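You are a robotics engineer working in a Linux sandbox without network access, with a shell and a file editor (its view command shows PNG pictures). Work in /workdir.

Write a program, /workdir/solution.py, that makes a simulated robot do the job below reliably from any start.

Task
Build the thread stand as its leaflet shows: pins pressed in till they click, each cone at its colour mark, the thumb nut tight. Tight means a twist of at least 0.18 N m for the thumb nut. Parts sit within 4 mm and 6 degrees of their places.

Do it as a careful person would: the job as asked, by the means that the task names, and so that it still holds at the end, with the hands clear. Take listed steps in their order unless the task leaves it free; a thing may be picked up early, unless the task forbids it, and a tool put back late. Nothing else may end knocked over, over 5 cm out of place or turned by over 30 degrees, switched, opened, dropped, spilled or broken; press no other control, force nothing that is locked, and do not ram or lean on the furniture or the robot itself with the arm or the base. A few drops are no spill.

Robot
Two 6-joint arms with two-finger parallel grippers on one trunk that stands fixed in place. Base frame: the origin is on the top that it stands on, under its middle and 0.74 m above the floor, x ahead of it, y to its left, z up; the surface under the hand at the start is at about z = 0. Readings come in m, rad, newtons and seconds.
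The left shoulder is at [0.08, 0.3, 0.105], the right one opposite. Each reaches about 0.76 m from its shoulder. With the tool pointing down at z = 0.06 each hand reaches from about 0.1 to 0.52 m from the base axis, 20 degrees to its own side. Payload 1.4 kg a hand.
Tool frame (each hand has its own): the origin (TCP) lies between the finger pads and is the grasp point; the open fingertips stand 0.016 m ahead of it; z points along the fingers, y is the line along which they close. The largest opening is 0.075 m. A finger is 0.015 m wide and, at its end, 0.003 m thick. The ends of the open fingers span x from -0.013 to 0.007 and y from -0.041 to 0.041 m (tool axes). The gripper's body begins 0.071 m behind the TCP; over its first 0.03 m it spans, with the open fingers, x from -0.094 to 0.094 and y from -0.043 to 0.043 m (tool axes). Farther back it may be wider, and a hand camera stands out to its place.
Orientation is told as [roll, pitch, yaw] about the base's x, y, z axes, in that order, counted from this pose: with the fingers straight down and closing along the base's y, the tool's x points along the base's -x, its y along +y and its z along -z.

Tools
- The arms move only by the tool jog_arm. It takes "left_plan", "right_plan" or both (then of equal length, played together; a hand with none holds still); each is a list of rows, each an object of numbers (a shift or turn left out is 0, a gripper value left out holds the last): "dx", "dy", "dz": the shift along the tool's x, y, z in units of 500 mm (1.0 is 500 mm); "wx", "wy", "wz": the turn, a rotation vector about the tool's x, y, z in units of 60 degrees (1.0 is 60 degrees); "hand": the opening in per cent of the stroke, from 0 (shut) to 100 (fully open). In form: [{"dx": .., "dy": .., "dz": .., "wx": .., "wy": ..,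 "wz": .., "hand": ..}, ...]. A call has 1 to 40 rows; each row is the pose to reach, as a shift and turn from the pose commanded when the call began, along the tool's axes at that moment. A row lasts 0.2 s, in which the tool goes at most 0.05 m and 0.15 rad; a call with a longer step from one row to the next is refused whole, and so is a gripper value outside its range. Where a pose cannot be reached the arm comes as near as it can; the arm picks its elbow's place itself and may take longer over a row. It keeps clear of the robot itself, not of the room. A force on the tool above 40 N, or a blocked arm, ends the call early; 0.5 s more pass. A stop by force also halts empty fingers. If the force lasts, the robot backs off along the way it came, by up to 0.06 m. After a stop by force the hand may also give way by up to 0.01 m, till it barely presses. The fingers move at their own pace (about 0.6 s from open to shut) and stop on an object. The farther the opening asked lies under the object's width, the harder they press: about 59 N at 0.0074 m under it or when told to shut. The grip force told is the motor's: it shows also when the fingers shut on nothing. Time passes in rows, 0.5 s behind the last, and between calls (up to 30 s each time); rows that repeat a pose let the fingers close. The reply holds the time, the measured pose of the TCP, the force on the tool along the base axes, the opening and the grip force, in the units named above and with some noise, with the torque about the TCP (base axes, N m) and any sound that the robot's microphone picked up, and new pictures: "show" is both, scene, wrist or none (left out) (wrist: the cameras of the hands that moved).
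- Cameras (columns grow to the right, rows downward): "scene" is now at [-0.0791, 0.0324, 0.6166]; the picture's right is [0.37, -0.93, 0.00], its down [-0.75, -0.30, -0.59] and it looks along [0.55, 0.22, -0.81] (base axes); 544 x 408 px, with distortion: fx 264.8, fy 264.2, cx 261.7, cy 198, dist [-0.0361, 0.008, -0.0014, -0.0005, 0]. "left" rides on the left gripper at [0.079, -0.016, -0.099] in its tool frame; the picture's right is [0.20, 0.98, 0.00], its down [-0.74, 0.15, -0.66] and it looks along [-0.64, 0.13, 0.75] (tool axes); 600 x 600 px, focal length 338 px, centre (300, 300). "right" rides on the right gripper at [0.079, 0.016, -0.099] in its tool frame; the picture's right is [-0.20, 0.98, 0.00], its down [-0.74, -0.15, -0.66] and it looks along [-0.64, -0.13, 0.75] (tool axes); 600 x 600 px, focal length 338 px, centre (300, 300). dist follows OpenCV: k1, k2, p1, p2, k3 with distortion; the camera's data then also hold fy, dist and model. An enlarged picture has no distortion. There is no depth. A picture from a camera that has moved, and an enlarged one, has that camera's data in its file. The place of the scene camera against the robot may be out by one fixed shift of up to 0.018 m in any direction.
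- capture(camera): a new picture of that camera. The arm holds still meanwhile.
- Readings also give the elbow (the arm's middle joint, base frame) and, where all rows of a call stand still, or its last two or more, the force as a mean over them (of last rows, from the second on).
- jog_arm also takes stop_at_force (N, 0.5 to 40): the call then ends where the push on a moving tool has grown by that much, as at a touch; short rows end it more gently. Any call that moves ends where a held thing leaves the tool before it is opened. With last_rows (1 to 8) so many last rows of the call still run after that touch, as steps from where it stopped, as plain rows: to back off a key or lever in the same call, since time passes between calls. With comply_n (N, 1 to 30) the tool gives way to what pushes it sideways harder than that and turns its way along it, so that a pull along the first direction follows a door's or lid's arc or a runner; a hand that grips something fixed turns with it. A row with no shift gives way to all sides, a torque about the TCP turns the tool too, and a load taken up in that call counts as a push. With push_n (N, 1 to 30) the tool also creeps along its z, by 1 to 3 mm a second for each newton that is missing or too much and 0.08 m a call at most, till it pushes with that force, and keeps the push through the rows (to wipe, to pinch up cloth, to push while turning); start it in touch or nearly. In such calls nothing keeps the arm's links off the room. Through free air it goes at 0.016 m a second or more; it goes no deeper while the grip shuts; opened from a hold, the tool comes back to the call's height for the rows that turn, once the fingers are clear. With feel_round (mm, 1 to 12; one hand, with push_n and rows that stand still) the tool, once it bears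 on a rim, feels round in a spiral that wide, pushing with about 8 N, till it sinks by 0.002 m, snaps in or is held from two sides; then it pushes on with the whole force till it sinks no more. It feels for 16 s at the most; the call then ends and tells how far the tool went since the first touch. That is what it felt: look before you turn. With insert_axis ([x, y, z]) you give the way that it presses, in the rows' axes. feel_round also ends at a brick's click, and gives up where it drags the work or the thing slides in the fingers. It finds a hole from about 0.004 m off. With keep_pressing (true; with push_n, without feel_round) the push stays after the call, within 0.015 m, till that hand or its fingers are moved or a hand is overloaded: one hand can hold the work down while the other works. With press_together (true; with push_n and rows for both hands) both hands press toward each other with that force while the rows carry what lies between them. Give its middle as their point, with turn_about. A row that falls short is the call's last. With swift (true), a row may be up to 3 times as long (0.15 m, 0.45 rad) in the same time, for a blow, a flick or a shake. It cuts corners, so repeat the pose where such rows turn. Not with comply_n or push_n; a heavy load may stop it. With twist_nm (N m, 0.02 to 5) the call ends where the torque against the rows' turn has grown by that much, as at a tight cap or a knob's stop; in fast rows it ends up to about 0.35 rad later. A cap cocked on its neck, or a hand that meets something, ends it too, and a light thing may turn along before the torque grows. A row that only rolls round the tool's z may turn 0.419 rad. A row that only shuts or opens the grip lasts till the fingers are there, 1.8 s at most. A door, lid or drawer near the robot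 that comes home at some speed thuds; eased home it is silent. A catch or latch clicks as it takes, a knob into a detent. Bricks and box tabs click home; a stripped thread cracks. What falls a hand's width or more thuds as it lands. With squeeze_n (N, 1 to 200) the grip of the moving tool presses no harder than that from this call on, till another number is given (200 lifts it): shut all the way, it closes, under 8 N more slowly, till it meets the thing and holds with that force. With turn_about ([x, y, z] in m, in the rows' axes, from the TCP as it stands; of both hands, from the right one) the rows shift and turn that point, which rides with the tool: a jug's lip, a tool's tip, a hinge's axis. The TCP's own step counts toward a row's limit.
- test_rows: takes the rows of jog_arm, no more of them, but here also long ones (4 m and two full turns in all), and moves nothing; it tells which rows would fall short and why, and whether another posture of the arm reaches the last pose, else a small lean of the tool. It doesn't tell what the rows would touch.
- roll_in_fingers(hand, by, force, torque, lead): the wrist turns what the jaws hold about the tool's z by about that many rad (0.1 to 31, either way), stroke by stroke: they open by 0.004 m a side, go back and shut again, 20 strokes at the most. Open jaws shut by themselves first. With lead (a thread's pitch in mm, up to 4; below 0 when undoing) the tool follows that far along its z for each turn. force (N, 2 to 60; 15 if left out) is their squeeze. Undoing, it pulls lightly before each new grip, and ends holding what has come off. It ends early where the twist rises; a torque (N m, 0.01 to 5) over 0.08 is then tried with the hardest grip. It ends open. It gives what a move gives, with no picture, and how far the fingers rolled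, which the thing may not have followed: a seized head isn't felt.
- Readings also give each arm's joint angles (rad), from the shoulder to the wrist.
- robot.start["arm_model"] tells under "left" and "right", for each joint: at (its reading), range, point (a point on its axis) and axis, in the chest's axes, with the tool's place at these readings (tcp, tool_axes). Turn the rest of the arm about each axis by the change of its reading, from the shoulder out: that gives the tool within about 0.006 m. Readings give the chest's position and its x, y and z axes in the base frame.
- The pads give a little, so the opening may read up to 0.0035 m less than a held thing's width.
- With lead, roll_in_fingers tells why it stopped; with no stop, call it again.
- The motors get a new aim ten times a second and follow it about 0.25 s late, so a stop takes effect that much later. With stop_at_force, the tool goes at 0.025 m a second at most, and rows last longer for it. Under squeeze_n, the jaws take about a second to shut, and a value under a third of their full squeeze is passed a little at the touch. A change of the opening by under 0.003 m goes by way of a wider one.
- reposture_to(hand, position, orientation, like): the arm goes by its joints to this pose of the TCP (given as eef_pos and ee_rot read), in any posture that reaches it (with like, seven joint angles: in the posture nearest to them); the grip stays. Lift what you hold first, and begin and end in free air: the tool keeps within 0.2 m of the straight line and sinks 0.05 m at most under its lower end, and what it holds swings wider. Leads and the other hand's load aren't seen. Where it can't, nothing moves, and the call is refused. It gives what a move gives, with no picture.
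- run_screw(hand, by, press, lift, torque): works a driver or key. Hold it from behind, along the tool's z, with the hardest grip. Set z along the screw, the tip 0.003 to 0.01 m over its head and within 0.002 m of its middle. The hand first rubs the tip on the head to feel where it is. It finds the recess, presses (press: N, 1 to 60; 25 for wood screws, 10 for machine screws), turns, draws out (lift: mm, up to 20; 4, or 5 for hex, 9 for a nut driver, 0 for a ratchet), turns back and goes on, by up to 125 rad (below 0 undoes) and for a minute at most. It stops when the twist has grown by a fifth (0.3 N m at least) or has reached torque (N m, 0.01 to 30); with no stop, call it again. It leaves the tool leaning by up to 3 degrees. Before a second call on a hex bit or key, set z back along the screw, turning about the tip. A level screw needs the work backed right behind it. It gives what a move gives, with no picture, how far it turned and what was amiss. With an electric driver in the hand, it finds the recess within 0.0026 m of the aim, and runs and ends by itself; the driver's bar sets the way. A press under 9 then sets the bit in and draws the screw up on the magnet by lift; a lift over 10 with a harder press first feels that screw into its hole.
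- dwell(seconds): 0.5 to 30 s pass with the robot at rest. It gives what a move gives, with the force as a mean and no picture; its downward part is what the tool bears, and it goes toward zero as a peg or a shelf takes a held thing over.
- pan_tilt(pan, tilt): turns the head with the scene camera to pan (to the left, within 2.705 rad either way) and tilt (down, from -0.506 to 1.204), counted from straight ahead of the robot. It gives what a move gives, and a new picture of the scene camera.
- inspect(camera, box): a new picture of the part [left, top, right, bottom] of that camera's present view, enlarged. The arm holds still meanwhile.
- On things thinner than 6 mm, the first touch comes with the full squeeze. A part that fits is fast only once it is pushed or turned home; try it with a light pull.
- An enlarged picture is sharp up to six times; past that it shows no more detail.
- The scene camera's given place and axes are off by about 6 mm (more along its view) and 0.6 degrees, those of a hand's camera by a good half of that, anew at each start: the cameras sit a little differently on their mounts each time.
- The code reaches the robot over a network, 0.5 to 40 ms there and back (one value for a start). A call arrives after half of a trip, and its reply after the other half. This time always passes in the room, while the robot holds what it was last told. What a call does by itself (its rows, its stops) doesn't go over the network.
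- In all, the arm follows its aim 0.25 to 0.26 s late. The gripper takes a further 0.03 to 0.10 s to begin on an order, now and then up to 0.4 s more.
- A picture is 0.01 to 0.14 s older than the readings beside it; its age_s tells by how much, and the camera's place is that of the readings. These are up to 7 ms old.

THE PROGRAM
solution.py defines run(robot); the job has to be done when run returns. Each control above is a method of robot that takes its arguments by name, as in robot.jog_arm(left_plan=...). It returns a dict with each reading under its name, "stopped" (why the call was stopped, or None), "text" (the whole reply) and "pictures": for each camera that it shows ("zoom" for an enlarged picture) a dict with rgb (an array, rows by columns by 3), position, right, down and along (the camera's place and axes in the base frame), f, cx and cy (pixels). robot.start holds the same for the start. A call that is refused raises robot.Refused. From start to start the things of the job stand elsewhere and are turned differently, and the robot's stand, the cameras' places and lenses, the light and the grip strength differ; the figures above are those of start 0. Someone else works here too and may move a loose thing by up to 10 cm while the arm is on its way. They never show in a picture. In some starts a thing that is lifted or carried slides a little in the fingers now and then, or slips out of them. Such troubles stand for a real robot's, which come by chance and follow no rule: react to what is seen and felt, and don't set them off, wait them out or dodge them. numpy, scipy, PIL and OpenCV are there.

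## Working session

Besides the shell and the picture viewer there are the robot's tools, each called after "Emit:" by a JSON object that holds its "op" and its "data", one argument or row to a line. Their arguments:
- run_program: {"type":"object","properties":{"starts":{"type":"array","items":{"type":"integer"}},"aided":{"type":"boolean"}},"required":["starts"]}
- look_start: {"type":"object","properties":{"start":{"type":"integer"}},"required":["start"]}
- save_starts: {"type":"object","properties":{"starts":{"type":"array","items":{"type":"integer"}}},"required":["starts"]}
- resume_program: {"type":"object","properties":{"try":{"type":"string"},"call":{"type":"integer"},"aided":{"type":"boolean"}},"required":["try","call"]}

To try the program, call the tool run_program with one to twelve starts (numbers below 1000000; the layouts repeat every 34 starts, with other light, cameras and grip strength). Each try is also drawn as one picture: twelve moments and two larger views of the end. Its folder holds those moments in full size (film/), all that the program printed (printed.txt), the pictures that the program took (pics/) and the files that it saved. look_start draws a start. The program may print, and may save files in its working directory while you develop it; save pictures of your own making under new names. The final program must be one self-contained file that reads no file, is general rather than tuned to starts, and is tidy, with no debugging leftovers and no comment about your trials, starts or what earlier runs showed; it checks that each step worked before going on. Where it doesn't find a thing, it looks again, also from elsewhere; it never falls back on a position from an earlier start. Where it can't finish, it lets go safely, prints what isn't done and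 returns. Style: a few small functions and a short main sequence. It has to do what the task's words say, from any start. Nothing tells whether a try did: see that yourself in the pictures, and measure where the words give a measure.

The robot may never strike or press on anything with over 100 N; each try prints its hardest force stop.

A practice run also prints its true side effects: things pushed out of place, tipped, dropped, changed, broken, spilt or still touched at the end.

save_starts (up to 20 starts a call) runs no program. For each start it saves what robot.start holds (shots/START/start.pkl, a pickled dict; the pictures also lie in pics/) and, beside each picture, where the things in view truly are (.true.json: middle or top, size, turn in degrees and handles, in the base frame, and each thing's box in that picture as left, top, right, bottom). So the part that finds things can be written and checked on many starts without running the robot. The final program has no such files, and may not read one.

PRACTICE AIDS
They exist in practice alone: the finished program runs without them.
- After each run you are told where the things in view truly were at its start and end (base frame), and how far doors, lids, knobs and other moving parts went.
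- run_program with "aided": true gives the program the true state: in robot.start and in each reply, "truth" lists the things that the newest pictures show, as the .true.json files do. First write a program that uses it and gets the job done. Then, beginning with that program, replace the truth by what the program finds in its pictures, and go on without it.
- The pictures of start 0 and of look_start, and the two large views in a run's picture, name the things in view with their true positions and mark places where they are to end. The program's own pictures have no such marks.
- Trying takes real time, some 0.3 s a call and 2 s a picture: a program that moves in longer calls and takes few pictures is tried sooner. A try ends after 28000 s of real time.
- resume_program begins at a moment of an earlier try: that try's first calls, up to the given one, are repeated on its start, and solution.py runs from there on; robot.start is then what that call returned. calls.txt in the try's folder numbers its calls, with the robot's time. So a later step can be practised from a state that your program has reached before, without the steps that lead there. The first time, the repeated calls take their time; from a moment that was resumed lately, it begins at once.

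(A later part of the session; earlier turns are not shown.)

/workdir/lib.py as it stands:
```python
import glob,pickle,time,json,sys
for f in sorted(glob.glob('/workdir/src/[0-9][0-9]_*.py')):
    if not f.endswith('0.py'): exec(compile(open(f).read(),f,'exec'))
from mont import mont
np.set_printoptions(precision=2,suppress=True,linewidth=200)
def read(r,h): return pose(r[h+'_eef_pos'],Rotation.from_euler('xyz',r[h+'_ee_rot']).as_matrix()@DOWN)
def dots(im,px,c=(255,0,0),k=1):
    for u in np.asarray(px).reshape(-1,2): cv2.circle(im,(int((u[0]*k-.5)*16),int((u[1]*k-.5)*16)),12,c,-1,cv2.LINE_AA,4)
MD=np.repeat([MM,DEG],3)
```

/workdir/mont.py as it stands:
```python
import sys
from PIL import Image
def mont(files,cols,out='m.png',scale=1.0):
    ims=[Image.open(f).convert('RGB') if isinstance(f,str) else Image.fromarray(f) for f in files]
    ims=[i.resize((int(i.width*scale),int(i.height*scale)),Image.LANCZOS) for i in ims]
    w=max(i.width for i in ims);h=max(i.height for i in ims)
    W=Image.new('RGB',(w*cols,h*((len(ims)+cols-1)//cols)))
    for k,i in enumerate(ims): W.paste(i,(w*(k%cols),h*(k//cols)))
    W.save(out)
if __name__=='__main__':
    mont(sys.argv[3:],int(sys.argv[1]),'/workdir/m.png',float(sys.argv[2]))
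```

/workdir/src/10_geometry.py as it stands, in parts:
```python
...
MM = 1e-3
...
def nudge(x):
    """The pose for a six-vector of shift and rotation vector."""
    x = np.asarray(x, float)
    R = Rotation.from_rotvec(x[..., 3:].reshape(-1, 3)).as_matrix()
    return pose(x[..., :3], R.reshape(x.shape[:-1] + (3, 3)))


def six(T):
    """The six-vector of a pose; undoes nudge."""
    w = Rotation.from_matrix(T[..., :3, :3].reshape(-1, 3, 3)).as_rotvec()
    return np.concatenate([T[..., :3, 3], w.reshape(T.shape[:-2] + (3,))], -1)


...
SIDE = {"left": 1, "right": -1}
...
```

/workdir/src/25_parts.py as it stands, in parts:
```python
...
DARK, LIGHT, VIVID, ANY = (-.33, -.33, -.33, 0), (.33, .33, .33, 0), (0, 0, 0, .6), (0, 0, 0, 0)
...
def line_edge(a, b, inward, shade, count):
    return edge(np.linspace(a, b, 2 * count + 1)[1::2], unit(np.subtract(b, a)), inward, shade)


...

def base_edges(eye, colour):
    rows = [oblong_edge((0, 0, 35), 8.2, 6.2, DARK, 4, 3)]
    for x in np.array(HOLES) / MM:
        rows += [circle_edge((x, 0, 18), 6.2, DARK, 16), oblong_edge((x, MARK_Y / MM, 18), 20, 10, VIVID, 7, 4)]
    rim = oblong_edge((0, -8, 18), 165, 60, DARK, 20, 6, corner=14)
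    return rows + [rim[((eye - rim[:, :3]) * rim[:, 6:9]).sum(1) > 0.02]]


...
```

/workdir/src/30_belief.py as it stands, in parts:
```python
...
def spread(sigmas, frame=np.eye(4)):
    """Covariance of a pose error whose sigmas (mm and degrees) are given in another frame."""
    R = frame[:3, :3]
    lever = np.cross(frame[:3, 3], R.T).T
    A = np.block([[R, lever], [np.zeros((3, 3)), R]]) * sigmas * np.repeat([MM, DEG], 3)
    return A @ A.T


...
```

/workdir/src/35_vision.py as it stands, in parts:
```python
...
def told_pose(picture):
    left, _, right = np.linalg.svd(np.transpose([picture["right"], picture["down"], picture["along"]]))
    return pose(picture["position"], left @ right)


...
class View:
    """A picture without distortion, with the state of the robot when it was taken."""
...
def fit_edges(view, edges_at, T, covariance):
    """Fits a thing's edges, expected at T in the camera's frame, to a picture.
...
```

View /workdir/m.png

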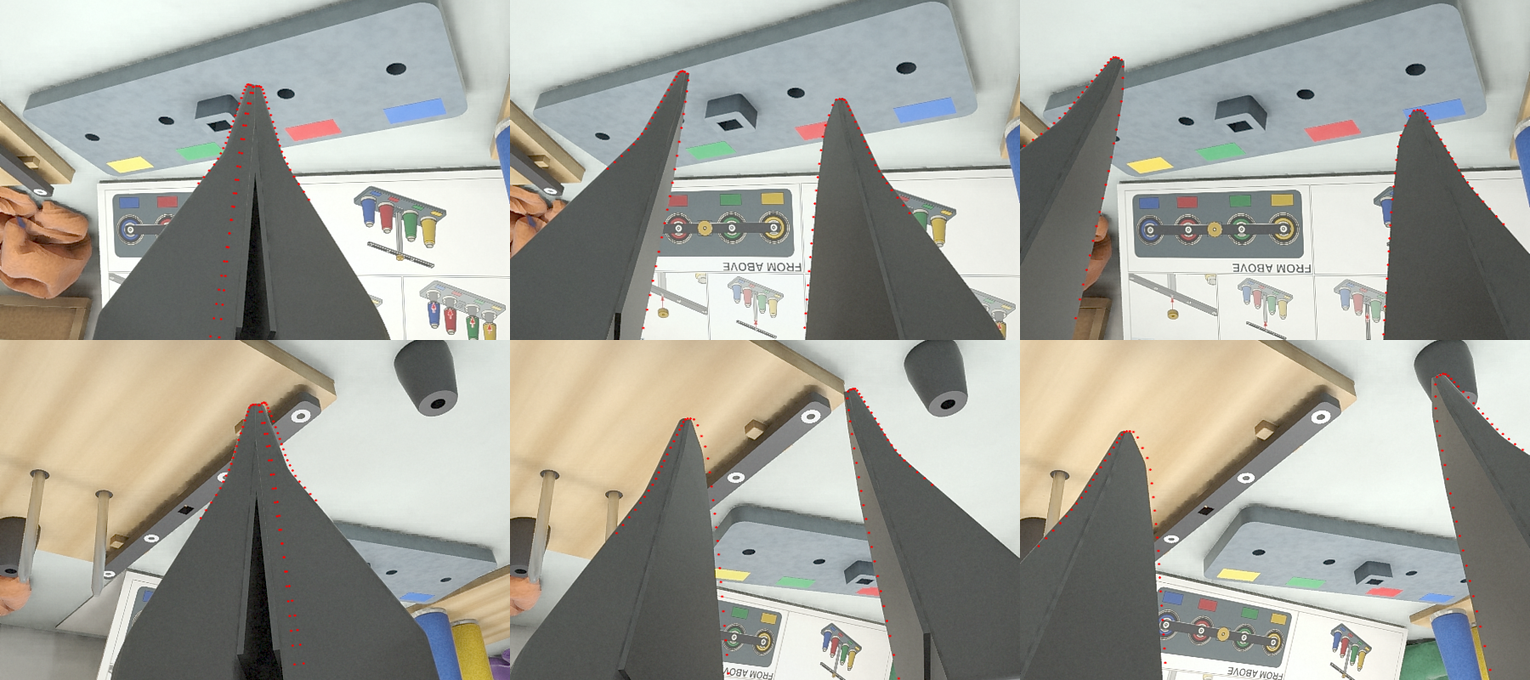

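```bash
cd /workdir; python3 - <<'EOF'
s=open('src/25_parts.py').read()
s=s.replace('''def base_edges(''','''def finger_edges(width):
    """Outline of the open fingers in the tool frame, as their own camera sees it."""
    corners = np.array([(7.4, 11.4, -25.4), (7.4, 7.8, -17.4), (6.8, 5.9, -9.4), (6.7, 2.9, 8.6), (6.9, 1.9, 13),
                        (6.4, 1.2, 14.4), (5.3, -0.25, 14.9), (-4.7, -0.3, 14.9), (-12.1, -0.3, 6.6),
                        (-19, -0.3, -1.4), (-32.8, 0.6, -17.4), (-54, 1.9, -41.4)]) + [0, width / 2 / MM, 0]
    inward = np.repeat([(0, -1, 0), (-1, 0, -1), (0, 1, 0)], [4, 2, 5], axis=0)
    return np.vstack([line_edge(a * side, b * side, to * side, DARK, int(2 + norm(a - b) / 5))
                      for side in ([1, 1, 1], [1, -1, 1]) for a, b, to in zip(corners, corners[1:], inward)])


def base_edges(''')
open('src/25_parts.py','w').write(s)
EOF
cat > f2.py <<'EOF'
from lib import *
for s in(7,12,15,26):
    o=pickle.load(open(f'runs/008_start{s}/out.pkl','rb'))
    for h in SIDE:
        for hh,r,p in [(h,o['start'],o['start']['pictures'][h])]+o['fingers']:
            w=r[hh+'_grip_width']
            if hh!=h or w<.02: continue
            M=inv(read(r,h))@told_pose(p);v=View('scene',p,{},{})
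            e,I,sh=fit_edges(v,lambda T:finger_edges(w),inv(M),spread([2.5,2.5,5,.25,.25,.25],M));print(s,h,w,six(inv(M)@inv(nudge(e))@M)/MD,round(sh,2))
EOF
python3 f2.py
```

```text
7 left 0.075 [-2.55 -1.42 -9.47  0.11 -0.27  0.14] 0.87
7 left 0.075 [-2.35 -1.05 -9.73  0.05 -0.34  0.12] 0.92
7 left 0.0381 [-1.71 -0.99 -7.46  0.34 -0.54  0.28] 0.87
7 left 0.075 [-2.21 -1.2  -9.35  0.14 -0.37  0.21] 0.95
7 right 0.075 [-1.2  -2.01  1.25  0.05  0.09  0.11] 0.95
7 right 0.075 [-2.74 -1.6   0.68 -0.02  0.35 -0.07] 0.92
7 right 0.0381 [-1.27 -1.23  2.93  0.29  0.23  0.01] 0.87
7 right 0.075 [-1.23 -1.51  1.14  0.08  0.18  0.09] 0.97
12 left 0.075 [ 1.15  1.41 -6.29 -0.16 -0.11  0.19] 0.87
12 left 0.075 [ 1.35  1.22 -6.29 -0.34 -0.2   0.1 ] 0.83
12 left 0.038 [ 1.61  1.61 -3.91 -0.03 -0.47  0.17] 0.9
12 left 0.075 [ 1.27  1.28 -6.03 -0.28 -0.28  0.13] 0.93
12 right 0.075 [-0.06 -2.59 -5.09  0.02  0.04 -0.06] 0.79
12 right 0.075 [ 0.4  -2.67 -4.95  0.02 -0.04 -0.07] 0.87
12 right 0.038 [ 0.39 -1.28 -1.97  0.26  0.14 -0.11] 0.88
12 right 0.075 [ 0.48 -1.63 -4.43  0.04  0.12 -0.13] 0.92
15 left 0.0749 [ 1.12  1.22 -2.1  -0.12 -0.14 -0.33] 0.88
15 left 0.0749 [ 0.61  1.51 -2.05 -0.27 -0.19 -0.32] 0.94
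15 left 0.0379 [ 1.83  1.63  0.34  0.11 -0.37 -0.17] 0.93
15 left 0.0749 [ 1.43  1.34 -2.14 -0.17 -0.22 -0.24] 0.94
15 right 0.0749 [ 2.45  0.29  2.16 -0.12  0.04  0.18] 0.99
15 right 0.0749 [ 1.84  0.65  3.13 -0.11  0.41  0.01] 0.92
15 right 0.0379 [2.08 0.57 4.36 0.22 0.48 0.06] 0.86
15 right 0.0749 [ 2.49  0.3   2.3  -0.05  0.32  0.14] 0.87
26 left 0.075 [ 1.33 -1.02 -0.06  0.06 -0.    0.1 ] 0.94
26 left 0.075 [ 2.01 -0.97 -0.49 -0.01 -0.11  0.2 ] 0.88
26 left 0.038 [ 1.49 -0.42  1.77  0.3  -0.17  0.1 ] 0.91
26 left 0.075 [ 1.09 -0.95 -0.04  0.06 -0.01  0.01] 0.93
26 right 0.075 [-2.48  2.49  4.25 -0.03  0.24  0.11] 0.99
26 right 0.075 [-2.23  3.32  3.68 -0.13  0.32  0.09] 0.93
26 right 0.038 [-1.9   3.61  5.82  0.2   0.59  0.12] 0.88
26 right 0.075 [-1.38  3.37  3.75 -0.05  0.35  0.22] 0.84
```

```bash
cd /workdir; python3 - <<'EOF'
from lib import *
o=pickle.load(open('runs/008_start26/out.pkl','rb'))
mont([p['rgb'] for p in o['tiles'] if 'dist' not in p][:9],3,scale=1)
print([(round(p['f']),p['rgb'].shape,'dist' in p) for p in o['tiles']])
print([(t['name'],t['centre'],t['size'],t['yaw']) for t in o['truth']])
EOF
```

```text
[(287, (408, 544, 3), True), (841, (410, 544, 3), False), (945, (410, 544, 3), False), (698, (410, 544, 3), False), (798, (410, 544, 3), False), (287, (408, 544, 3), True), (618, (410, 544, 3), False), (781, (410, 544, 3), False), (287, (408, 544, 3), True), (698, (410, 544, 3), False), (795, (410, 544, 3), False), (835, (410, 544, 3), False), (945, (410, 544, 3), False)]Traceback (most recent call last):
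  File "<stdin>", line 5, in <module>
KeyError: 'size'
```

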